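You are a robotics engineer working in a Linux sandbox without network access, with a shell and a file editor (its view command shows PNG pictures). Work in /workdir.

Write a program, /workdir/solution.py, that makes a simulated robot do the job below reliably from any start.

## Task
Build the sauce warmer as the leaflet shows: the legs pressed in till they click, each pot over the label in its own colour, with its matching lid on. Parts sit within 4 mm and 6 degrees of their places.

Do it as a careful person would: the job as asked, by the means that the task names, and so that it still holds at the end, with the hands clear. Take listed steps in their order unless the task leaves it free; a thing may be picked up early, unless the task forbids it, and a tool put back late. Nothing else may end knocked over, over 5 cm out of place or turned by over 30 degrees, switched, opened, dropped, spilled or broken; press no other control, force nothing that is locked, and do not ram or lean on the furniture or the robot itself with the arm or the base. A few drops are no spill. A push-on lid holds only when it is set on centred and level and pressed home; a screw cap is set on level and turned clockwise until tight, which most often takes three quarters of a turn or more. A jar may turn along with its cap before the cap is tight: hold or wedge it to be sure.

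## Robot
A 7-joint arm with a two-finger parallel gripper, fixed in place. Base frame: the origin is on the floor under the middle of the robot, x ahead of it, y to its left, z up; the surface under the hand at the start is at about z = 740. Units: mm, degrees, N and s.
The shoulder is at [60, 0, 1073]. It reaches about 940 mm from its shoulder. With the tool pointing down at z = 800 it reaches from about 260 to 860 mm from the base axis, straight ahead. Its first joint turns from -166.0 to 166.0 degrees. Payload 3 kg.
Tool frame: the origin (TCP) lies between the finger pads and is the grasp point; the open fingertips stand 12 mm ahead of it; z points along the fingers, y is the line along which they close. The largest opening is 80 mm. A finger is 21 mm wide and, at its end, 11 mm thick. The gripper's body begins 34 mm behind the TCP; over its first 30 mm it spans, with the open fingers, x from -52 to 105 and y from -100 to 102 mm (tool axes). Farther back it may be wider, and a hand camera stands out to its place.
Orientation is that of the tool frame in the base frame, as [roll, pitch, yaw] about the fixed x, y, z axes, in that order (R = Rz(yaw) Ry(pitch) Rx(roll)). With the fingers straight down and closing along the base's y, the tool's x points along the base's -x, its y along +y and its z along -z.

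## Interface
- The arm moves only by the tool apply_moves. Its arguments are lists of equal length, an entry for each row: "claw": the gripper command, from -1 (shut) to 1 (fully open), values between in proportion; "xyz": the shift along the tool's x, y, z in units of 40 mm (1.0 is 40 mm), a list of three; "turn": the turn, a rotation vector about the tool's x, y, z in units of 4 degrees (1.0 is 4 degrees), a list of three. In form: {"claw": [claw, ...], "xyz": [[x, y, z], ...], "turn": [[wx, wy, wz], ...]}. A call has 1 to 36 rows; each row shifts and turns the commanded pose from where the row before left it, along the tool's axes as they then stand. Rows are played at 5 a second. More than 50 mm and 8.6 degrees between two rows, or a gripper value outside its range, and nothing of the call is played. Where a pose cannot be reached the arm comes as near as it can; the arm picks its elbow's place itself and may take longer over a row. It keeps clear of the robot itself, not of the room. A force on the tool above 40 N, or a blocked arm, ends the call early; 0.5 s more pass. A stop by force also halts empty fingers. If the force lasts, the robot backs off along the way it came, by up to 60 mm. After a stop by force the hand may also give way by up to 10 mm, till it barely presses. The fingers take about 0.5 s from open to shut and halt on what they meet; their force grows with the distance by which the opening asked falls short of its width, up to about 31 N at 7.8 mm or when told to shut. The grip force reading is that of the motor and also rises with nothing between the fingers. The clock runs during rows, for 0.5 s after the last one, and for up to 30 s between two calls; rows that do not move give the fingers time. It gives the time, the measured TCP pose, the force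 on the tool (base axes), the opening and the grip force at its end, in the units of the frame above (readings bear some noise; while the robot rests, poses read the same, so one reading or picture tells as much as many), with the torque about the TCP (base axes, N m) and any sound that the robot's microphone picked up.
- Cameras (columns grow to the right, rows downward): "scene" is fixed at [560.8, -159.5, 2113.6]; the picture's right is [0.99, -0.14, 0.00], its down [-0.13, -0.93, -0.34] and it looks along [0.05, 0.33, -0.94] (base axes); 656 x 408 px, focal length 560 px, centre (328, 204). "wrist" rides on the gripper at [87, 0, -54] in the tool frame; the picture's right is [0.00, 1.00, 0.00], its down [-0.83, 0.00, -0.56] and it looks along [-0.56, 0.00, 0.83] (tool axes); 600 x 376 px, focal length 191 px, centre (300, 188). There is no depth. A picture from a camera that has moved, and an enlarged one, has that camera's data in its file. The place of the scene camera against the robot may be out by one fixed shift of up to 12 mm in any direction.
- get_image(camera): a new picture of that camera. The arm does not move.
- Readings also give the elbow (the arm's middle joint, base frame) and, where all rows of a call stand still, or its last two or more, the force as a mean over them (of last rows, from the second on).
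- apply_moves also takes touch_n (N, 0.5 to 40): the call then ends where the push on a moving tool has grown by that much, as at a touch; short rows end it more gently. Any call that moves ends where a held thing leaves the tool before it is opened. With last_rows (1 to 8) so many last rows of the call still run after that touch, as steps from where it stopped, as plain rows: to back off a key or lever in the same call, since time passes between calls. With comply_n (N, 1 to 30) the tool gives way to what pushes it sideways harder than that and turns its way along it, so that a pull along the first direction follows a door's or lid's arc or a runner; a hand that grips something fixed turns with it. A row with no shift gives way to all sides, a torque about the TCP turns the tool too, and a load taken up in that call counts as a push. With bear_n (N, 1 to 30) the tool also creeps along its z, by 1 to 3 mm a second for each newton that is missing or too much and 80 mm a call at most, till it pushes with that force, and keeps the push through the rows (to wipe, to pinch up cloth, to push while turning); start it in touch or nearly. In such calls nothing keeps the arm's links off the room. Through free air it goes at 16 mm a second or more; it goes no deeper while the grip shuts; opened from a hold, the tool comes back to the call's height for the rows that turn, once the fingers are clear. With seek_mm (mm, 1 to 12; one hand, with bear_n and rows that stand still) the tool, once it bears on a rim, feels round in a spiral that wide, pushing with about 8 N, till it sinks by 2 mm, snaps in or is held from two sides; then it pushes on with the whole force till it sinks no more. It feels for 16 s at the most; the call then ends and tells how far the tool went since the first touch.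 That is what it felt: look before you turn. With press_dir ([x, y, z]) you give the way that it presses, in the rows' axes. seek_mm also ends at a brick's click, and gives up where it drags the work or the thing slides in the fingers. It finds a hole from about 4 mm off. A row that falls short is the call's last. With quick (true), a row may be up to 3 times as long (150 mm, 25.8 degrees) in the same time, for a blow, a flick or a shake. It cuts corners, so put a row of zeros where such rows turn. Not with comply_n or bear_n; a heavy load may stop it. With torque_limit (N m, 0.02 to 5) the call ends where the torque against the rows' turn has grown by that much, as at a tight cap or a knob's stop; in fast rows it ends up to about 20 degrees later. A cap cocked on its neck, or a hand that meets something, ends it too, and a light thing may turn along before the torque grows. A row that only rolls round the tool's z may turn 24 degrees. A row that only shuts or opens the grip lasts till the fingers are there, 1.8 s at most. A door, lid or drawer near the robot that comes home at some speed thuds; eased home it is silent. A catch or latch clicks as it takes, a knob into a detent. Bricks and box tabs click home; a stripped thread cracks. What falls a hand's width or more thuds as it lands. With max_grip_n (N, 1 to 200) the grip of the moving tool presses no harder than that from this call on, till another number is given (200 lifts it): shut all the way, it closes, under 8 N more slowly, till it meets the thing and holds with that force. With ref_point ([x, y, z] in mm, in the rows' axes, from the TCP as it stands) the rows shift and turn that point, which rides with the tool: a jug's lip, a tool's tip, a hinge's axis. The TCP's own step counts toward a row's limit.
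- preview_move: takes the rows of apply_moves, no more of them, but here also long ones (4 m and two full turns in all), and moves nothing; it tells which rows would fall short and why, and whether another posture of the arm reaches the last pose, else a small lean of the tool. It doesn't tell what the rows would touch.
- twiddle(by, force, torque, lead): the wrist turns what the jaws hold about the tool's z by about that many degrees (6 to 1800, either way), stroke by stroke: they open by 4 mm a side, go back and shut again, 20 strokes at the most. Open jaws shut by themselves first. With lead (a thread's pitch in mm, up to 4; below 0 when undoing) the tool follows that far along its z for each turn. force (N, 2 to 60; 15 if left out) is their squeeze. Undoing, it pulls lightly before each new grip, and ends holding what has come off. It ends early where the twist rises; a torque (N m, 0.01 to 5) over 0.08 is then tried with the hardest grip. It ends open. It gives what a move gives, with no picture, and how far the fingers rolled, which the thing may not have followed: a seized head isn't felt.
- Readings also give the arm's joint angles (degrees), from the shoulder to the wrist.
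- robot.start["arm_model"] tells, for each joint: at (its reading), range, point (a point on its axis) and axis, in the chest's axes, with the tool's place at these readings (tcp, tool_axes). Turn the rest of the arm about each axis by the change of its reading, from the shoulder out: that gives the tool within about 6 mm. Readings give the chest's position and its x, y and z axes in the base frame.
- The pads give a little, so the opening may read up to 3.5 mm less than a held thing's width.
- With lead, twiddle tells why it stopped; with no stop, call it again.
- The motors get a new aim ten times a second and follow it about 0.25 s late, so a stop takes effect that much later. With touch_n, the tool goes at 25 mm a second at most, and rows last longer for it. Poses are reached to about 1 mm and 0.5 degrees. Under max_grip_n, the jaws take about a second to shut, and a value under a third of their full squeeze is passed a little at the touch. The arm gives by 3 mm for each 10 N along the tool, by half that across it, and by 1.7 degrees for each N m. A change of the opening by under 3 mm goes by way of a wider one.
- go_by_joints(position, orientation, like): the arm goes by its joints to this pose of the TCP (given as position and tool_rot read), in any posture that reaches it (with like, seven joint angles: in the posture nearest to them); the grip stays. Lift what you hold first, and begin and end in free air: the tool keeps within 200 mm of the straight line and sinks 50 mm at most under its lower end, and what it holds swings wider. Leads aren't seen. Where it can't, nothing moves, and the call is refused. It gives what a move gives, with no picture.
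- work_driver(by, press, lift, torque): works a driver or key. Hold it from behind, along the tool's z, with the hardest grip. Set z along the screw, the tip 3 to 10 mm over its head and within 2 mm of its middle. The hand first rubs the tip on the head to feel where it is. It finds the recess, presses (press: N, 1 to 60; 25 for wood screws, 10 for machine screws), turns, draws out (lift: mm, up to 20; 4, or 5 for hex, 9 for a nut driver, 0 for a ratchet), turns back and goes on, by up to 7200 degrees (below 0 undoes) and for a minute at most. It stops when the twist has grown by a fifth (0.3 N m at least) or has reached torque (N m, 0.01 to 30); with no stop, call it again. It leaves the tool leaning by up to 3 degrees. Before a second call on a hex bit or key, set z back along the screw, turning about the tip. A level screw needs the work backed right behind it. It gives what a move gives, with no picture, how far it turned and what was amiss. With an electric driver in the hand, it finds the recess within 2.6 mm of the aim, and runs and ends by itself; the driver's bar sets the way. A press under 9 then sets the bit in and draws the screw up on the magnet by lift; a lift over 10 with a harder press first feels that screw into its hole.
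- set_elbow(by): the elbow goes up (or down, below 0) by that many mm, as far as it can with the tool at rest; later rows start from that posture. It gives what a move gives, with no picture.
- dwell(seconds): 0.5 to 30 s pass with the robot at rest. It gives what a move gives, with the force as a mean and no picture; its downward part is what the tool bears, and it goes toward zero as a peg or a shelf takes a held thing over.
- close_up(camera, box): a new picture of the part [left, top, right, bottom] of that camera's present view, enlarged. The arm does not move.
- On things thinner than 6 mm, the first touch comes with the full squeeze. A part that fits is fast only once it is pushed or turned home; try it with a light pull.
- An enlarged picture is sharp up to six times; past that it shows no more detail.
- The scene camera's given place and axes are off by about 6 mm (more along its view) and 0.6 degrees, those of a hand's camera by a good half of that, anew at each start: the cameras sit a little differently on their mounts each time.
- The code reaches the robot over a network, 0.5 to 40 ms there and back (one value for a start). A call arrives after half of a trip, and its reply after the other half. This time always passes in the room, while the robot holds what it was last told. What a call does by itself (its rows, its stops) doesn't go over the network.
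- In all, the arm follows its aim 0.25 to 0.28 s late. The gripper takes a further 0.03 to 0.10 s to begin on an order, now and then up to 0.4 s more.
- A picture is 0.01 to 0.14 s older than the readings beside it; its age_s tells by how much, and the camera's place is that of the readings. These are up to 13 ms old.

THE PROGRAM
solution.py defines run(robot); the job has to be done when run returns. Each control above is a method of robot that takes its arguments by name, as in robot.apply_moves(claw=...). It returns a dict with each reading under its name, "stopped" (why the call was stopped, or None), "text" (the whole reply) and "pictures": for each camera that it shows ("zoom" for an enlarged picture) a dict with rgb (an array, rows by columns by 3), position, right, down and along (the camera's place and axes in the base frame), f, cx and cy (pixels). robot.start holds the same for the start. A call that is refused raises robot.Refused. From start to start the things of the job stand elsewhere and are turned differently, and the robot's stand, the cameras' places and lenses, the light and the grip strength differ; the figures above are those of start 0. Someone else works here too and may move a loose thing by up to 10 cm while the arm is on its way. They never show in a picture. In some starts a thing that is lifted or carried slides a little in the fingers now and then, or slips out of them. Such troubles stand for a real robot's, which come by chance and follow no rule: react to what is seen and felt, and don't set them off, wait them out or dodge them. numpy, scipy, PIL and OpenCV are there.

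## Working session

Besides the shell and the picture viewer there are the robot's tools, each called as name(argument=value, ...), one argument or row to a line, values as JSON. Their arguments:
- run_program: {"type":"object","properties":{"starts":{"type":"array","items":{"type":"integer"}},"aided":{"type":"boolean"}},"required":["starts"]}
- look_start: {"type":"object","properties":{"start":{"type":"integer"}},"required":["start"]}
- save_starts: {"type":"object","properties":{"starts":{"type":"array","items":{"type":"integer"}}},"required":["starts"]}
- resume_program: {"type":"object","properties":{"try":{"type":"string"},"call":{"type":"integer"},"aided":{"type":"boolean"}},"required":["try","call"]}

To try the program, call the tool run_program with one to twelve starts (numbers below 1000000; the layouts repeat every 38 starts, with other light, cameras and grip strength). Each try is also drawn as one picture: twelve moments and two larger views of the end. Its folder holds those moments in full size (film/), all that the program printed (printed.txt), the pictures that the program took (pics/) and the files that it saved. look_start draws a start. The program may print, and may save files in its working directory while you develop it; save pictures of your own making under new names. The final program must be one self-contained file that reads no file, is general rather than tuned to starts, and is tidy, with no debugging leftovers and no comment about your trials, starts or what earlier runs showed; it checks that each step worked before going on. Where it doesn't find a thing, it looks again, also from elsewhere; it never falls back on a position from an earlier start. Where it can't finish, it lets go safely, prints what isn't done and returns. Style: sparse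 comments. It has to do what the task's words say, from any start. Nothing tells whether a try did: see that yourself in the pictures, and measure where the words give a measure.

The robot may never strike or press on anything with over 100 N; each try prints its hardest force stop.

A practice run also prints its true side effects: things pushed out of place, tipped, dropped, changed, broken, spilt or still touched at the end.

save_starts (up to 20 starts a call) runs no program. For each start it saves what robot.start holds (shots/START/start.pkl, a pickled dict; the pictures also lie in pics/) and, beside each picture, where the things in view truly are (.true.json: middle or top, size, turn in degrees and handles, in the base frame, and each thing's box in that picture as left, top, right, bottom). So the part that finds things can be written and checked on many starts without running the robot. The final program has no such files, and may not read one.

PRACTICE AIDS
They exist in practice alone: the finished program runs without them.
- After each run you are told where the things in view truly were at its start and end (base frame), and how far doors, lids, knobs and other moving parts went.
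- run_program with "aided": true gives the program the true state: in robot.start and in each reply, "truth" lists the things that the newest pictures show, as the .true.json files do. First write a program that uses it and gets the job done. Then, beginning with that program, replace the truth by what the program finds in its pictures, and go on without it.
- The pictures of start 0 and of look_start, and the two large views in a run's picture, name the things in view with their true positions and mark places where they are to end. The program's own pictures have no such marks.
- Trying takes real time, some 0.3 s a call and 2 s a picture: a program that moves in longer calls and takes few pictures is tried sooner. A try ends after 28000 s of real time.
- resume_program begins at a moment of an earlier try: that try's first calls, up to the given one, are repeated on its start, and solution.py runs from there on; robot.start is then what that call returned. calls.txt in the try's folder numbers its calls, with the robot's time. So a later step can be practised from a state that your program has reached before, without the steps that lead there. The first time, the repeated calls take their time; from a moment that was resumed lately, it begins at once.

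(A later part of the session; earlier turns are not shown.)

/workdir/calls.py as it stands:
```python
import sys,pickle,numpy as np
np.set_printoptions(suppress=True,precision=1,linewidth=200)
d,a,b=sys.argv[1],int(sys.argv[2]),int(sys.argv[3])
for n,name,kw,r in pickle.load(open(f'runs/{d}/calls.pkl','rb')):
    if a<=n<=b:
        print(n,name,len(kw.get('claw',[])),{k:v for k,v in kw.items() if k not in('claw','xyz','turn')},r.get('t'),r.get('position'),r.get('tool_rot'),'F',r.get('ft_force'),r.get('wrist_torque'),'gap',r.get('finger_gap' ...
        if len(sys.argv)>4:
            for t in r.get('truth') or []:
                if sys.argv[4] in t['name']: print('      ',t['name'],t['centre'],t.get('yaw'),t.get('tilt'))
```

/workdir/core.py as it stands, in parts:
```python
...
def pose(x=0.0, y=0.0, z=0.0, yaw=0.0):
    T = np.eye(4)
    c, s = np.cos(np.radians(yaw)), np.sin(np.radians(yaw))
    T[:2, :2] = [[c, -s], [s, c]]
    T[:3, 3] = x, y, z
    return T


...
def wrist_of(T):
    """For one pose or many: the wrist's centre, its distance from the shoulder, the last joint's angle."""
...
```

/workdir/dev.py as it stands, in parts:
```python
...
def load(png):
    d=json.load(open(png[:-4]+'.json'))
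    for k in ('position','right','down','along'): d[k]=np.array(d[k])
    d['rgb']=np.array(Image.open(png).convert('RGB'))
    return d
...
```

```bash
cd /workdir && awk '{n=substr($1,2)+0; if (n>=490 && n<=576) print}' runs/035_start94/log.txt | grep -v -E "TRUTH (warmer leg|tealight)|\] (tray|rack|legs) " | sed -E 's/ was \[[^]]*\]//; s/ +/ /g' | cut -c1-150; grep -E "set red pot|pin red pot|pin plate|set plate" runs/035_start94/log.txt | tail -6;  python3 calls.py 035_start68 383 400 | cut -c1-260
```

```text
[491 742s] hold pink pot 0.89 [-0.58 0.29 0.31] [-0. 0.01 0. ]
[492 742s] warmer 0.88 [-0.1 -0.25] -0.01
[495 746s] above 0 [ 0.63 0.32 41.5 ]
[496 750s] set pink pot True [ 1.43 0.82 -0.2 ] False
[497 751s] centred pink pot [-0.47 -0.58 0.6 ]
[499 754s] TRUTH pink sauce pot [543.0, 419.0, 832.0] yaw -27.00 tilt 0 tcp [542.9 419. 926.9]
[500 754s] pin pink pot 0.84 [543.12 419.32 807. ] [-1.11 -0.78] 39.85
[500 754s] grip red lid 0.73 tilt -14.55 [ 633.16 -101.39] 34
[502 758s] pin red lid 0.57 [654.53 368.2 747.95] [-0.69 -0.09] -47.97
[506 762s] pin red lid 0.60 [653.85 370.06 748.43] [-0.68 1.86] -47.97
[507 764s] at grip [ 2.58 0.44 -1.21] gap 14.80
[512 772s] hold red lid 0.74 [-1.53 -0.54 0.23] [ 0. -1.7 0. ]
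[513 772s] pin red pot 0.83 [419.6 525.97 807. ] [ 0.56 -0.02] 54.85
[514 773s] above 0 [ 0.05 0.04 10.49]
[515 775s] set red lid True [-0.75 0.44 -1.61] False
[516 777s] pressed red lid [-0.45 0.54 -1.51] False
[518 781s] TRUTH red pot lid [421.0, 525.0, 865.0] yaw -49.00 tilt 0 tcp [421.6 524. 945.8]
[519 781s] pin red lid 0.64 [422.36 525.26 850. ] [ 3.48 -0.86] 154.85
[519 781s] SETBACK the red lid doesn't sit in its place
[536 803s] warmer 0.95 [ 0.28 -0.06] -0.08
[536 803s] confirm black lid 0.81 [430.16 303.51 740. ] [0.38 0.17]
[536 803s] confirm pink lid 0.84 [630.61 260.77 744. ] [0.15 0.17]
[536 803s] confirm red pot 0.41 [420.75 525.7 807. ] [ 1.72 -0.29]
[536 803s] confirm black pot 0.76 [481.99 473.02 807. ] [0.34 0.25]
[536 803s] confirm pink pot 0.72 [542.79 419.65 807. ] [-0.33 0.34]
[536 803s] seek red pot 0.20 None
[536 803s] suspect red lid 0.50 [451.27 519.91] 845.00
[544 816s] hunt red lid 0.43 [428.71 521.51 867.08] 30.98 157.95
[544 816s] suspect red lid 0.48 [425.19 551.04] 845.00
[552 832s] hunt red lid 0.32 [416.05 540.82 854.85] 133.11 85.76
[552 832s] suspect red lid 0.36 [493.6 412.12] 845.00
[560 849s] hunt red lid 0.29 [485.29 423.37 866.9 ] 138.26 -53.45
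[567 863s] hunt red lid 0.78 [421.51 525.64 864.07] 1.72 171.93
[567 863s] suspect red pot 0.31 [382.05 510.29] 845.00
[576 883s] warmer 0.76 [ 0.49 -0.04] -0.11
[576 883s] confirm red lid 0.58 [421.77 525.65 849.07] [-0.18 0.08]
[576 883s] confirm black lid 0.76 [430.4 303.61 740. ] [0.24 0.1 ]
[576 883s] confirm pink lid 0.85 [630.45 260.92 744. ] [-0.16 0.15]
[576 883s] confirm black pot 0.74 [482.24 473.19 807. ] [0.25 0.18]
[576 883s] confirm pink pot 0.76 [542.94 419.66 807. ] [0.14 0.01]
[576 883s] seek red pot 0.20 None
[576 883s] suspect red pot 0.33 [458.45 504.85] 845.00
[576 883s] seek red pot 0.20 None
[576 883s] SETBACK no red pot was found
[386 590s] pin red pot 0.93 [318.61 349.29 740.  ] [-2.19 -2.77] 0.00
[389 593s] pin red pot 0.92 [318.63 349.5  740.  ] [0.02 0.21] 0.00
[392 596s] pin red pot 0.81 [318.64 349.52 740.  ] [0.02 0.02] 0.00
[402 611s] set red pot True [-0.51  0.76 -0.3 ] False
[405 615s] pin red pot 0.83 [418.92 526.26 807.  ] [-0.47  0.78] 54.77
[513 772s] pin red pot 0.83 [419.6  525.97 807.  ] [ 0.56 -0.02] 54.85
383 apply_moves 3 {'max_grip_n': 200} 559.2 [296.7, 369.4, 770.1] [179.8, 30.2, -134.4] F [-0.2, 0.6, -0.2] [0.04, 0.05, 0.0] gap 48.9  
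384 apply_moves 4 {} 560.5 [295.2, 369.3, 804.3] [179.8, 30.2, -134.4] F [0.2, -0.3, -0.6] [0.05, 0.0, 0.02] gap 48.9  
385 set_elbow 0 {'by': 200} 561.5 [295.8, 370.1, 805.0] [179.8, 30.2, -134.4] F [0.1, 0.0, -0.8] [0.01, 0.04, 0.05] gap 48.9  
386 apply_moves 28 {} 567.1 [272.8, 311.1, 805.8] [-179.9, -44.8, 18.5] F [-0.4, 0.1, -1.0] [0.04, -0.02, -0.01] gap 48.3  
387 apply_moves 1 {} 567.8 [273.0, 311.0, 805.8] [-179.9, -44.8, 18.4] F [-0.3, -0.4, -0.3] [0.01, 0.0, 0.03] gap 48.3  
388 apply_moves 4 {} 569.5 [272.3, 310.8, 846.1] [-179.9, -44.7, 18.4] F [0.0, 0.2, 0.1] [-0.01, -0.02, 0.0] gap 48.3  
389 apply_moves 36 {'touch_n': 5} 572.8 [272.7, 311.5, 795.7] [179.7, -44.6, 19.0] F [0.6, 0.1, -1.9] [0.02, 0.01, -0.02] gap 48.3  
390 apply_moves 3 {'max_grip_n': 200} 574.2 [272.9, 311.4, 795.6] [179.7, -44.6, 18.5] F [0.2, 0.7, 0.6] [-0.03, 0.02, 0.02] gap 67.5  crash
391 apply_moves 9 {} 575.1 [272.9, 311.0, 815.3] [179.7, -44.6, 18.4] F [-0.2, 0.2, -0.3] [0.03, 0.01, 0.02] gap 67.5  
392 set_elbow 0 {'by': 200} 576.3 [272.7, 311.1, 815.2] [179.7, -44.6, 18.5] F [0.2, 0.3, 0.1] [-0.02, -0.05, 0.01] gap 67.5  
393 apply_moves 19 {} 577.3 [264.1, 319.5, 832.3] [179.4, -41.8, 11.6] F [-0.5, -0.2, 0.8] [0.01, -0.02, 0.03] gap 80.0  
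394 apply_moves 1 {} 578.1 [264.1, 319.6, 832.3] [179.4, -41.9, 11.7] F [-0.4, -0.3, -0.1] [-0.02, 0.05, -0.01] gap 80.0  
395 apply_moves 3 {'max_grip_n': 200} 579.2 [264.1, 319.6, 832.3] [179.4, -41.9, 11.7] F [0.6, 0.4, 0.7] [0.0, 0.03, 0.02] gap 80.0  
396 apply_moves 7 {} 582.0 [265.0, 317.7, 930.6] [-180.0, -42.1, 11.2] F [-0.3, 0.4, 1.0] [0.0, -0.01, -0.02] gap 80.0  
397 set_elbow 0 {'by': 200} 582.8 [264.9, 317.9, 930.5] [-179.9, -42.2, 11.2] F [-0.1, 0.3, 0.2] [-0.03, 0.02, 0.0] gap 80.0  
398 apply_moves 21 {} 583.6 [264.7, 317.8, 933.5] [-179.3, -42.4, 10.8] F [0.5, -0.1, 0.6] [0.01, 0.01, 0.03] gap 80.0  
399 apply_moves 1 {} 584.3 [264.8, 317.7, 933.5] [-179.4, -42.4, 10.8] F [-0.9, 0.4, 0.2] [-0.01, -0.03, 0.03] gap 80.0  
400 apply_moves 3 {'max_grip_n': 200} 585.5 [264.7, 317.7, 933.5] [-179.4, -42.4, 10.8] F [-0.1, 0.4, 0.0] [0.03, -0.05, -0.01] gap 80.0  
```

```bash
cd /workdir && python3 - <<'EOF'
import pickle,numpy as np
from core import *
np.set_printoptions(suppress=True,precision=1,linewidth=200)
for run,ns in (('035_start68',(383,385,386,391,393,396,398)),('035_start112',(403,405,406,407,408,409,410,411))):
    C={c[0]:c for c in pickle.load(open(f'runs/{run}/calls.pkl','rb'))}
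    for n in ns:
        r=C[n][3]; T=pose(*r['position']); T[:3,:3]=Rotation.from_euler('xyz',r['tool_rot'],degrees=True).as_matrix()
        c,s,roll=wrist_of(T); print(n,C[n][1],np.array(r['position']),r['tool_rot'],r['joint angles'],'wrist',c,round(s),round(roll),{k:str(v)[:150] for k,v in r.items() if k not in('t','position','tool_rot','ft_force','wrist_torque','finger_gap','grip_force','joint angles','elbow','chest position','chest axes','truth','stopped','mean force')})
S=pickle.load(open('shots/0/start.pkl','rb')) if False else None
import glob
S=pickle.load(open(glob.glob('shots/*/start.pkl')[0],'rb')); print([j['range'] for j in S['arm_model']['joints']] if 'joints' in S['arm_model'] else S['arm_model'])
EOF
grep -n -E "^ *(386|393|398)\b" runs/035_start68/calls.txt | cut -c1-300
```

```text
383 apply_moves [296.7 369.4 770.1] [179.8, 30.2, -134.4] [116.5, 37.4, -44.3, 138.6, 150.8, 14.3, -111.3] wrist [198.4 221.2 907.8] 309 22 {"joints allow a turn about the tool's z of": '[250.0, -90.0]'}
385 set_elbow [295.8 370.1 805. ] [179.8, 30.2, -134.4] [114.2, 28.9, -44.0, 139.2, 151.5, 8.2, -117.9] wrist [195.8 222.7 942.4] 292 21 {'out of reach, approached as far as the arm can': 'row 1'}
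386 apply_moves [272.8 311.1 805.8] [-179.9, -44.8, 18.5] [140.4, 52.5, -55.4, 169.1, 6.7, -32.6, -102.8] wrist [156.  179.4 945.8] 240 -96 {'out of reach, approached as far as the arm can': 'row 22 (row 22: joint 6 at its end (1 is at the shoulder); short by 2.0 mm and 3.0 degrees)', "joints allow a turn about the tool's z of": '[230.0, -10.0]'}
391 apply_moves [272.9 311.  815.3] [179.7, -44.6, 18.4] [143.1, 51.3, -59.1, 170.0, 3.9, -30.5, -101.9] wrist [153.4 180.6 954.3] 235 -98 {'out of reach, approached as far as the arm can': "row 2 (row 2: the arm would meet the robot's body; short by 15.0 mm and 0.0 degrees)", "joints allow a turn about the tool's z of": '[240.0, 0.0]'}
393 apply_moves [264.1 319.5 832.3] [179.4, -41.8, 11.6] [147.0, 40.2, -55.8, 167.2, 34.9, -16.9, -126.2] wrist [137.  206.6 979.6] 239 -98 {'out of reach, approached as far as the arm can': "row 2 (row 2: the arm would meet the robot's body; short by 21.0 mm and 8.0 degrees)", "joints allow a turn about the tool's z of": '[280.0, 0.0]'}
396 apply_moves [265.  317.7 930.6] [-180.0, -42.1, 11.2] [139.5, 12.9, -49.8, 154.2, 104.1, -32.7, -209.1] wrist [ 122.9  205.3 1063.9] 215 -110 {'out of reach, approached as far as the arm can': 'row 7 (row 7: joint 6, 7 at its end (1 is at the shoulder); short by 19.0 mm and 1.0 degrees)', "joints allow a turn about the tool's z of": '[360.0, 0.0]'}
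398 apply_moves [264.7 317.8 933.5] [-179.3, -42.4, 10.8] [139.9, 12.0, -50.1, 154.6, 103.3, -33.3, -208.3] wrist [ 122.4  203.9 1065.3] 213 -110 {'out of reach, approached as far as the arm can': 'row 1 (row 1: joint 6, 7 at its end (1 is at the shoulder); short by 28.0 mm and 0.0 degrees)', "joints allow a turn about the tool's z of": '[360.0, 0.0]'}
403 apply_moves [307.3 337.9 769. ] [-179.7, 22.2, -128.0] [88.1, 27.2, -23.4, 138.5, 142.8, 6.4, -125.1] wrist [212.1 209.8 927.5] 297 3 {"joints allow a turn about the tool's z of": '[270.0, -130.0]'}
405 set_elbow [308.6 338.  803.5] [-179.7, 22.2, -128.0] [85.2, 20.7, -20.4, 140.2, 137.3, 1.6, -121.6] wrist [213.  210.2 962. ] 283 3 {'out of reach, approached as far as the arm can': 'row 1'}
406 apply_moves [280.6 305.3 819. ] [-179.4, -55.3, 64.8] [118.0, 15.2, -60.6, 165.6, 163.0, 51.4, 18.2] wrist [129.6 186.  935.5] 242 91 {'out of reach, approached as far as the arm can': 'row 28 (row 28: joint 5 at its end (1 is at the shoulder); short by 11.0 mm and 3.0 degrees)', "joints allow a turn about the tool's z of": '[110.0, -230.0]'}
407 apply_moves [280.5 305.3 818.5] [-179.6, -55.3, 64.9] [118.0, 15.4, -60.4, 165.6, 163.1, 51.5, 18.3] wrist [129.3 186.6 935.3] 242 91 {"joints allow a turn about the tool's z of": '[110.0, -230.0]'}
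408 apply_moves [279.8 305.8 858.3] [-179.9, -55.3, 64.7] [109.6, -4.9, -60.4, 165.6, 163.2, 38.0, 1.0] wrist [126.6 165.1 943.9] 220 117 {"joints allow a turn about the tool's z of": '[10.0, -210.0]'}
409 apply_moves [280.6 306.2 784.1] [-179.7, -55.0, 64.6] [36.4, 15.9, 11.3, 162.1, 163.9, 51.9, -2.6] wrist [140.3 202.6 926.1] 263 71 {"joints allow a turn about the tool's z of": '[140.0, -210.0]', 'stopped in row 17': "the force on the tool changed by as much as was asked; the commanded pose now lies on the row's line, as far along as the tool got"}
410 apply_moves [280.4 306.  784.2] [-179.7, -55.5, 64.6] [33.5, 16.2, 13.6, 162.2, 163.7, 52.5, -3.5] wrist [142.1 202.8 928.4] 262 68 {"joints allow a turn about the tool's z of": '[140.0, -210.0]'}
411 apply_moves [280.8 299.7 827.1] [177.3, -54.2, 158.2] [28.7, 18.2, 6.3, 141.8, 49.0, 64.4, 18.3] wrist [376.  174.  987.5] 371 55 {"joints allow a turn about the tool's z of": '[100.0, -230.0]', 'stops so far': '1, the hardest at 40 N', 'stopped in row 14': 'the force on the tool passed its limit at 40 N (the readings are from after the stop); the commanded pose is now the measured one'}
{'at': [45.55, -3.04, 0.84, 127.57, 0.05, 55.46, 46.36], 'range': [[-164.0, 164.0], [-99.0, 99.0], [-164.0, 164.0], [6.0, 174.0], [-164.0, 164.0], [-33.0, 179.0], [-209.0, 119.0]], 'point': [[60.0, 0.0, 0.0], [60.0, 0.0, 0.0], [48.3, -12.0, 315.6], [105.1, 47.7, 319.9], [355.6, 310.5, 170.2], [355.6, 310.5, 170.2], [416.3, 374.2, 63.2]], 'axis': [[0.0, 0.0, 1.0], [-0.7139, 0.7002, 0.0], [-0.0372, -0.0379, 0.9986], [-0.7241, 0.6897, -0.0008], [0.5685, 0.5962, -0.5668], [-0.7238, 0.69, -0.0001], [0.0001, 0.0001, -1.0]], 'slides': [False, False, False, False, False, False, False], 'tcp': [416.3, 374.3, -36.8], 'tool_axes': [[-1.0, -0.0001, -0.0001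], [-0.0001, 1.0, 0.0001], [0.0001, 0.0001, -1.0]]}
386:386 567.1 s apply_moves
393:393 577.3 s apply_moves
398:398 583.6 s apply_moves
```

```bash
cd /workdir && ls && wc -l src/*.py
```

```text
build.py
calls.py
core.py
dev.py
devlog.py
devv.py
drawlay.py
ed.py
hd.py
lay.py
lib0.py
mont.py
moved.py
pics
probe.py
runs
shots
sl.sh
solution.py
src
start0
t_arm.py
t_arm2.py
t_arm3.py
t_bias.py
t_bp.py
t_cal.py
t_cal2.py
t_cal3.py
t_col.py
t_det.py
t_det2.py
t_drop.py
t_dry.py
t_end.py
t_end2.py
t_fall.py
t_fall2.py
t_fall3.py
t_fall4.py
t_fl.py
t_free.py
t_free2.py
t_geo.py
t_geom.py
t_geom2.py
t_h2.py
t_h3.py
t_h3v.py
t_hand.py
t_hl.py
t_hold.py
t_leg.py
t_lie.py
t_low.py
t_path.py
t_pin.py
t_pl.py
t_plan.py
t_route.py
t_show.py
t_slide.py
t_tea.py
t_top.py
t_tr.py
t_wb.py
t_wb2.py
t_why.py
t_wick.py
tmp
x_drop.py
x_hold.py
x_lay.py
x_piv.py
x_resume.py
x_scat.py
x_see.py
x_slip.py
   94 src/a_geometry.py
  249 src/b_views.py
  197 src/c_edges.py
  411 src/d_planner.py
   92 src/e_arm.py
  286 src/f_scout.py
  388 src/g_job.py
 1717 total
PIVOT WORKS (x_piv.py, run 025): vertical hand, TCP at s=90..94 from foot, z=floor+13.3, max_grip_n=1 (6 rows), arc radius s-4 about foot, ends 6-8deg from upright; then max_grip_n=200. Leg 0.75N. Leg tray is loose (can be dragged). Fit on wood only 0.47-0.59, z biased.
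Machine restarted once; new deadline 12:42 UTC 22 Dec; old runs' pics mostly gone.
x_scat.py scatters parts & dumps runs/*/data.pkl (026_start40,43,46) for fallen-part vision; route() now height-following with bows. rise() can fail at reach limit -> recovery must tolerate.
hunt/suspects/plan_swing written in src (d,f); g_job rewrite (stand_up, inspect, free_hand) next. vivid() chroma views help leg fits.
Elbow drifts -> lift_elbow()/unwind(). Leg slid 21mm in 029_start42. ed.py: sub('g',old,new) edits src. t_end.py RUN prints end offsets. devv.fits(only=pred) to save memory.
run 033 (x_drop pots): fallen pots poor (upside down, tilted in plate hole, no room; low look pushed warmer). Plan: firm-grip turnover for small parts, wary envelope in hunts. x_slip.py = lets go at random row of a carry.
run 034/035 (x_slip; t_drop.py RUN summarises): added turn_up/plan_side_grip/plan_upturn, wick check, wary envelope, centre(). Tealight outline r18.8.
```

```bash
cd /workdir && cat src/g_job.py
```

```text
# ---------------------------------------------------------------- the job

STEPS = [(kind, k) for kind, n in (("tealight", 3), ("leg", 4), ("plate", 1), ("pot", 3), ("lid", 3)) for k in range(n)]
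ENTRY = {"tealight": 6, "leg": 14, "plate": 12, "pot": 38, "lid": 7}
HELD_OUTLINES = dict(OUTLINES, leg=np.vstack([LEG_TOP, circle(5.9, 0.3, side=1, n=48)]),
                     tealight=np.vstack([OUTLINES["tealight"], circle(18.5, 0.2, side=1)]))
HELD_DOUBTS = {"leg": (0, 0.6, 1.5, 0.4, 1.5, 0), "plate": (2, 2, 2, 1.5, 1.5, 0.8)}
FEELS = [(0, 0)] * 3 + [(r * np.cos(a), r * np.sin(a)) for r, n in ((1.3, 6), (2.5, 10)) for a in np.arange(n) * 2 * np.pi / n]
SLIDES = grid(range(0, 28, 3), (0,))
SWINGS = grid(range(-4, 25, 4), range(-30, 31, 5))
HOVER, AWKWARD = 32.0, 9.0


class Job(Scout):
    def __init__(self, robot):
        super().__init__(robot)
        self.grip = self.subject = None

    # ------------------------------------------------------------ handling

    def holding(self):
        return self.load is not None and abs(self.arm.gap - self.grip.width) < 3.5

    def feel_load(self):
        if not self.holding():
            raise Setback(f"the {self.load.name} isn't held any more")

    def check_hold(self, guesses=SLIDES):
        """Measures how the load sits between the fingers; each guess is a slide and a swing in the grip."""
        arm, part = self.arm, self.load
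        self.feel_load()
        guesses = guesses[guesses[:, 0] < (28 if part.kind == "leg" else 16)]
        outline, expected = HELD_OUTLINES[part.kind], arm.tool @ self.held
        pivot = inverse(self.held)[:3, 3] - (0, 0, 5)
        starts = [expected @ pose(*pivot) @ pitched(swing) @ pose(*-pivot) @ pose(z=-slide) for slide, swing in guesses]
        view = arm.look([apply(T, outline[:, :3]) for T in starts], 8, part.kind == "leg")
        if part.kind == "leg" and self.bound_for is not None:
            view.hide(apply(self.bound_for[1], circle(7.5, ENTRY["leg"], n=12)[:, :3]))
        spread = np.array(HELD_DOUBTS.get(part.kind, (0.5, 0.3, 1, 0, 1.5, 0)))
        fits = [fit_about(pivot, [view], outline, T, spread, 2.5, (2, 1.5, 1.2, 1, 1)) for T in starts]
        T, found = fits[np.argmax([f[1] for f in fits] - abs(guesses) @ (0.004, 0.002))]
        change = inverse(expected) @ T
        log('hold', part.name, found, change[:3, 3], Rotation.from_matrix(change[:3, :3]).as_rotvec(degrees=True))
        held = inverse(arm.tool) @ T
        if found < 0.5:
            if part.kind == "leg" and not guesses[:, 1].any():
                self.check_hold(SWINGS)
            elif part.misses < 2:
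                raise Setback(f"the {part.name} sits badly in the fingers")
        elif part.kind == "plate":
            self.held = held
        elif part.kind == "leg" or np.linalg.norm(change[:3, 3]) > 2.2 or lean_of(change) > 4:
            self.held = pose(held[0, 3], 0, held[2, 3]) @ pitched(np.degrees(np.arctan2(held[0, 2], held[2, 2])))

    def check_support(self, kind, k, slack):
        """Measures what the load is to be set on."""
        if kind == "lid":
            seen = self.pin_down(self.world.seated("pot")[k], 3, slack) is not None
        else:
            seen = self.check_warmer([self.arm.look()], slack)
        if not seen and self.load.misses < 2:
            raise Setback(f"the place for the {self.load.name} isn't where it was")

    def locate(self, part, search):
        off = self.pin_down(part, search)
        if off is None:
            raise Setback(f"the {part.name} isn't where it was")
        return off

    def reach_for(self, part, target, height):
        """Plans a grip and goes to above it."""
        cost, grip = plan_grip(part, target, self.world.solids(part))
        if grip is None:
            raise Setback(f"there is no room to grip the {part.name}")
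        log('grip', part.name, cost, 'tilt', np.degrees(np.arcsin(grip.tool[2, 0])), np.array(wrist_of(grip.tool)[1:]), grip.opening)
        self.arm.claw, self.grip = grip.opening / 40 - 1, grip
        self.travel(shifted(grip.tool, z=height))
        return grip

    def descend(self, part, goal, height, leeway):
        """Lowers the open fingers round a part, by touch; they may end up to leeway short."""
        arm = self.arm
        part.bad_grips += (goal,)
        arm.settle(shifted(goal, z=height), 0.9, 20)
        if arm.lower(arm.aim[2, 3] - goal[2, 3], 5, 5):
            if arm.tool[2, 3] > goal[2, 3] + leeway:
                raise Setback(f"the fingers met something above the {part.name}")
            arm.rise(0.8)
        part.bad_grips = part.bad_grips[:-1]

    def pick(self, part, target):
        arm, self.subject = self.arm, part
        if part.fallen and part.kind == "leg":
            return self.swing_up(part)
        search, height = 8, 130 if part.kind == "plate" else 70
        for _ in range(4):
            if part.fallen:
                self.turn_up(part)
                search = 16
            grip = self.reach_for(part, target, height)
            relative = inverse(part.T) @ grip.tool
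            if self.locate(part, search) < 2.5 and not part.fallen:
                break
        else:
            raise Setback(f"the {part.name} doesn't stay put")
        self.descend(part, part.T @ relative, height - 25, 11 if part.kind == "plate" else 1.5)
        if part.kind != "leg" and self.locate(part, 4) > 3.5:
            raise Setback(f"the {part.name} has moved")
        arm.open_to(0)
        log('at grip', (inverse(part.T @ relative) @ arm.tool)[:3, 3], 'gap', arm.gap)
        held = inverse(arm.tool) @ part.T
        if part.kind != "plate":
            held[:3, :3] = inverse(grip.local)[:3, :3]
        held[1, 3] = inverse(grip.local)[1, 3]
        self.lift(part, held)

    def lift(self, part, held):
        self.load, self.held = part, held
        if not self.holding():
            part.bad_grips += (self.grip.tool,)
            raise Setback(f"the {part.name} wasn't gripped")
        way = 48 * (self.arm.tool @ held)[:3, 2] if part.kind == "leg" else (0, 0, 35)
        self.arm.move([shifted(self.arm.aim, *way)], 12, 1)
        self.feel_load()

    def swing_up(self, leg):
        """Swings a fallen leg upright in a grip so light that it acts as a hinge, and keeps hold of it."""
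        arm = self.arm
        grip = self.reach_for(leg, None, 70)
        self.descend(leg, grip.tool, 40, 2.5)
        arm.open_to(0, force=1)
        log('hinge', (inverse(grip.tool) @ arm.tool)[:3, 3], 'gap', arm.gap)
        if abs(arm.gap - grip.width) > 3 or arm.play(list(grip.swing[1:]) + [grip.swing[-1]] * 2):
            leg.bad_grips += (grip.tool,)
            raise Setback("the leg couldn't be stood up")
        T = pose(*arm.tool[:2, 3], leg.floor, np.degrees(np.arctan2(-arm.tool[0, 1], arm.tool[1, 1])))
        log('swung', arm.tool[:3, 3], 'gap', arm.gap)
        arm.open_to(0)
        leg.T = None
        self.lift(leg, inverse(arm.tool) @ T)
        self.check_hold(SWINGS)

    def turn_up(self, part):
        """Carries a fallen part to a bare place and turns it upright there."""
        arm, spot = self.arm, self.free_spot(part)
        if spot is None:
            raise Setback(f"there is no room to turn the {part.name} up")
        grip = self.reach_for(part, None, 70)
        self.descend(part, grip.tool, 45, 2.5)
        arm.open_to(0)
        log('side grip', (inverse(grip.tool) @ arm.tool)[:3, 3], 'gap', arm.gap)
        self.lift(part, inverse(arm.tool) @ part.T)
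        goal = plan_upturn(part, self.held, grip.width + 14, spot, self.world.solids(part))
        self.travel(shifted(goal, z=40))
        arm.move([shifted(goal, z=12)], 10, 1)
        arm.lower(16, 4, 2)
        log('turned up', lean_of(arm.tool @ self.held), (arm.tool - goal)[:3, 3], spot[:3, 3])
        self.let_go(spot, None)

    def bring(self, target, height):
        """Carries the load to above a place; returns the turn about the vertical that it is to have there."""
        part = self.load
        for spare in (0, 3):
            place = shifted(target, z=spare)
            cost, tool = best_pose(place, inverse(self.held), turns_of(part.kind), self.grip.width + 10,
                                   self.world.solids(part), wrist_of(self.arm.tool)[2])
            if np.isfinite(cost):
                self.travel(shifted(tool, z=height - spare))
                return inverse(place) @ tool @ self.held
        raise Setback(f"there is no room to set the {part.name} down")

    def hover(self, place, height, guesses=SLIDES):
        """Holds the load above a place, and measures its hold until that agrees."""
        for _ in range(3):
            before = self.held
            self.arm.move([shifted(place @ inverse(before), z=height)], 10, 1)
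            self.check_hold(guesses)
            if np.linalg.norm((self.held - before)[:3, 3]) < 4:
                break

    def let_go(self, T, seat):
        part = self.load
        self.arm.open_to(self.grip.width + 14)
        part.T, part.seat, self.load = T, seat, None
        self.arm.rise(130 if part.kind == "plate" else 70, 15, 2)

    def set_in(self, goal):
        """Lowers the load by touch and presses it; returns whether it went home. A leg has to click."""
        arm, kind, clicks = self.arm, self.load.kind, self.arm.clicks
        touched = arm.lower(arm.aim[2, 3] - goal[2, 3] + 9, 6, 2.5)
        log('set', self.load.name, touched, (arm.tool - goal)[:3, 3], arm.clicks > clicks)
        self.feel_load()
        home = touched and arm.tool[2, 3] - goal[2, 3] < 2.5
        if kind == "lid" and home or kind == "leg" and touched and arm.clicks == clicks:
            arm.lower(20, 12, 1.5)
            log('pressed', self.load.name, (arm.tool - goal)[:3, 3], arm.clicks > clicks)
        return arm.clicks > clicks if kind == "leg" else home

    def centre(self, goal):
        """Eases the load back within the play that its seat leaves."""
        arm = self.arm
        if apart(arm.tool, goal) > 1.0:
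            arm.play(path(arm.aim, shifted(arm.aim, *(goal - arm.tool)[:2, 3], 0.5), 1.0), touch_n=4)
            log('centred', self.load.name, (arm.tool - goal)[:3, 3])

    def insert(self, k):
        """Sets the load into its seat, feeling round for it if it lands on the rim."""
        arm, world, part = self.arm, self.world, self.load
        kind, entry = part.kind, ENTRY[part.kind]
        self.bound_for = part, world.seat(kind, k)
        turn = self.bring(world.seat(kind, k), entry + HOVER)
        for n, offset in enumerate(FEELS):
            if n in (0, 2, 9) or kind == "leg":
                self.hover(world.seat(kind, k) @ turn, entry + HOVER, SWINGS if kind == "leg" and n % 5 == 3 else SLIDES)
                self.check_support(kind, k, 1.0 * (n == 0))
            goal = world.seat(kind, k) @ turn @ inverse(self.held)
            arm.settle(shifted(goal, *offset, entry + 4))
            log('above', n, (arm.tool - goal)[:3, 3])
            if self.set_in(goal):
                break
            early = arm.tool[2, 3] - goal[2, 3] - entry
            arm.rise(max(4 - early, entry + 4 if kind == "leg" else 4), 6)
            if kind == "leg" and early > 2:
                self.held = self.held @ pose(z=-early)
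        else:
            raise Setback(f"the {part.name} doesn't go in")
        if kind != "leg":
            self.centre(shifted(goal, *offset))
        self.let_go(world.seat(kind, k) @ turn, None)
        if self.locate(part, 4) > 3 or part.fallen:
            raise Setback(f"the {part.name} doesn't sit in its place")
        part.seat, self.blanks = k, []

    def put_down(self, spot):
        """Sets the load on a bare place, or a leg into the rack."""
        arm, is_leg = self.arm, self.load.kind == "leg"
        height = HOVER + (18 if is_leg else 4)
        turn = self.bring(spot, height)
        for offset in FEELS[2:9] if is_leg else FEELS[:1]:
            self.hover(spot @ turn, height)
            goal = spot @ turn @ inverse(self.held)
            arm.settle(shifted(goal, *offset, 22))
            if arm.lower(34, 5, 2.5) and arm.tool[2, 3] < goal[2, 3] + 13:
                return self.let_go(spot @ pose(*(inverse(spot) @ arm.tool @ self.held)[:2, 3]), None)
            arm.rise(20)
        raise Setback(f"the {self.load.name} found no footing")

    # ------------------------------------------------------------ making room

    def free_spot(self, part):
        """The nearest bare place from which the part is easy to take, even beside the finished warmer."""
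        world, chart = self.world, self.chart
        solids = world.solids(part, finished=True)
        spots = chart.xy[::7, ::7][chart.response([("wood", TABLE, annulus(0, 50), 1.0)], 0)[::7, ::7] > 0.85]
        spots = np.vstack([spots] + [apply(tray, grid((-60, 0, 60), (-100, -50, 0, 50, 100), (0,)))[:, :2] for tray in world.trays])
        room = np.min([distance(np.insert(spots, 2, TABLE, 1), thing) for thing in solids], 0)
        reach = np.linalg.norm(spots - SHOULDER[:2], axis=1)
        cost = np.linalg.norm(spots - part.T[:2, 3], axis=1) + 6 * np.maximum(90 - room, 0) + 3 * np.maximum(abs(reach - 500) - 150, 0)
        for xy in spots[room > 42][np.argsort(cost[room > 42])][:25]:
            spot = pose(*xy, world.floor(pose(*xy)))
            if plan_grip(Part(part.kind, "", spot), None, solids)[0] < 2 and plan_grip(part, spot, world.solids(part))[1]:
                return spot
        return None

    def set_aside(self, part):
        spot = self.free_spot(part)
        log('aside', part.name, part.T[:2, 3], None if spot is None else spot[:3, 3])
        if spot is not None:
            self.pick(part, spot)
            self.put_down(spot)

    def clear_round_warmer(self):
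        """Moves the pots and lids that the finished warmer would leave no room to take."""
        world = self.world
        for part in world.loose("pot", "lid"):
            later = plan_grip(part, None, world.solids(part, finished=True))[0]
            if later > 4 and plan_grip(part, None, world.solids(part))[0] < later - 2.5:
                self.set_aside(part)

    def make_room(self, part, cost):
        """Moves the part to a handier place, or the neighbour that is in the way, if that helps."""
        world = self.world
        options = [(plan_grip(part, None, world.solids(part))[0], part)] if part.kind in SMALL else []
        for other in world.loose(*SMALL):
            if other is not part and apart(other.T, part.T) < 220:
                taking = plan_grip(other, None, world.solids(other))[0]
                options.append((max(taking, plan_grip(part, None, world.solids(part, other))[0]) + 1, other))
        easier, chosen = min(options, key=lambda o: o[0], default=(np.inf, None))
        if easier < cost - 3:
            self.set_aside(chosen)

    # ------------------------------------------------------------ the leaflet's steps

    def remaining(self):
        return [(kind, k) for kind, k in STEPS if k not in self.world.seated(kind)]

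    def colour_for(self, kind, k):
        return self.world.labels[k] if kind in ("pot", "lid") else ""

    def choose(self, kind, k):
        world = self.world
        parts = [p for p in world.loose(kind) if p.colour == self.colour_for(kind, k)]
        if not parts:
            raise Setback(f"no {Part(kind, self.colour_for(kind, k)).name} was found")
        options = [(plan_grip(p, world.seat(kind, k), world.solids(p))[0], p) for p in parts]
        astray = [(cost, p) for cost, p in options if cost < AWKWARD and (p.fallen or world.floor(p.T) > TRAY_FLOOR)]
        return min(astray or options, key=lambda o: o[0])

    def do_step(self, kind, k):
        if kind in ("leg", "plate") and k == 0:
            self.clear_round_warmer()
        cost, part = self.choose(kind, k)
        for _ in range(2):
            if cost > AWKWARD:
                self.make_room(part, cost)
                cost, part = self.choose(kind, k)
        self.pick(part, self.world.seat(kind, k))
        self.insert(k)

    def inspect(self):
        """Checks the finished warmer from several sides."""
        world = self.world
        views = self.look_round(world.seat("lid", 1), PART_LOOKS, grid((-135, 135), (-45, 45), (0,)), 12)
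        if not self.check_warmer(views):
            raise Setback("the warmer isn't where it was")
        for k, lid in world.seated("lid").items():
            seat = world.seat("lid", k, measured=False)
            T, found = fit_about((0, 0, 10), views, OUTLINES["lid"], seat, np.array([3, 3, 1.5, 2, 2, 0]), 4)
            log('inspect', lid.name, found, (T - seat)[:3, 3], lean_of(T))
            if found < 0.35 or apart(T, seat) > 5 or T[2, 3] > seat[2, 3] + 3.5 or lean_of(T) > 6:
                self.subject, self.bound_for, lid.seat = lid, (lid, seat), None
                raise Setback(f"the {lid.name} doesn't sit in its place")

    # ------------------------------------------------------------ getting over setbacks

    def resting_place(self, part):
        if part.kind in SMALL:
            spot = self.free_spot(part)
            return part.T if spot is None else spot
        if part.T is not None:
            return part.T
        places = [self.world.rack @ pose(x, 0, -18) for x in RACK_PLACES]
        return max(places, key=lambda T: min((apart(T, leg.T) for leg in self.world.loose("leg")), default=0))

    def free_hand(self):
        """Sets down what is still held, and lifts the open hand clear."""
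        arm = self.arm
        arm.play([arm.aim])
        if self.holding():
            try:
                arm.rise(40, 12)
                self.put_down(self.resting_place(self.load))
            except Setback:
                if self.holding():
                    arm.lower(250, 5, 5)
        self.load = None
        if self.grip is not None:
            arm.open_to(max(self.grip.opening, arm.gap))
        arm.play(path(arm.aim, shifted(arm.aim, z=max(950 - arm.aim[2, 3], 20)), 18))
        arm.claw = 1.0

    def build(self):
        for _ in range(14):
            try:
                self.survey()
                while self.remaining():
                    self.do_step(*self.remaining()[0])
                self.inspect()
                return True
            except Setback as setback:
                print("Setback:", setback)
                log("SETBACK", setback)
                self.free_hand()
                part, self.subject = self.subject, None
                if part is not None and part.seat is None:
                    part.T, part.misses = None, part.misses + 1
        return False


def run(robot):
    job = Job(robot)
    if job.build():
        print("Done.")
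    else:
        missing = [f"{Part(kind, job.colour_for(kind, k)).name} {k + 1}" for kind, k in job.remaining()]
        print("Not done:", ", ".join(missing) or "the last check")
```

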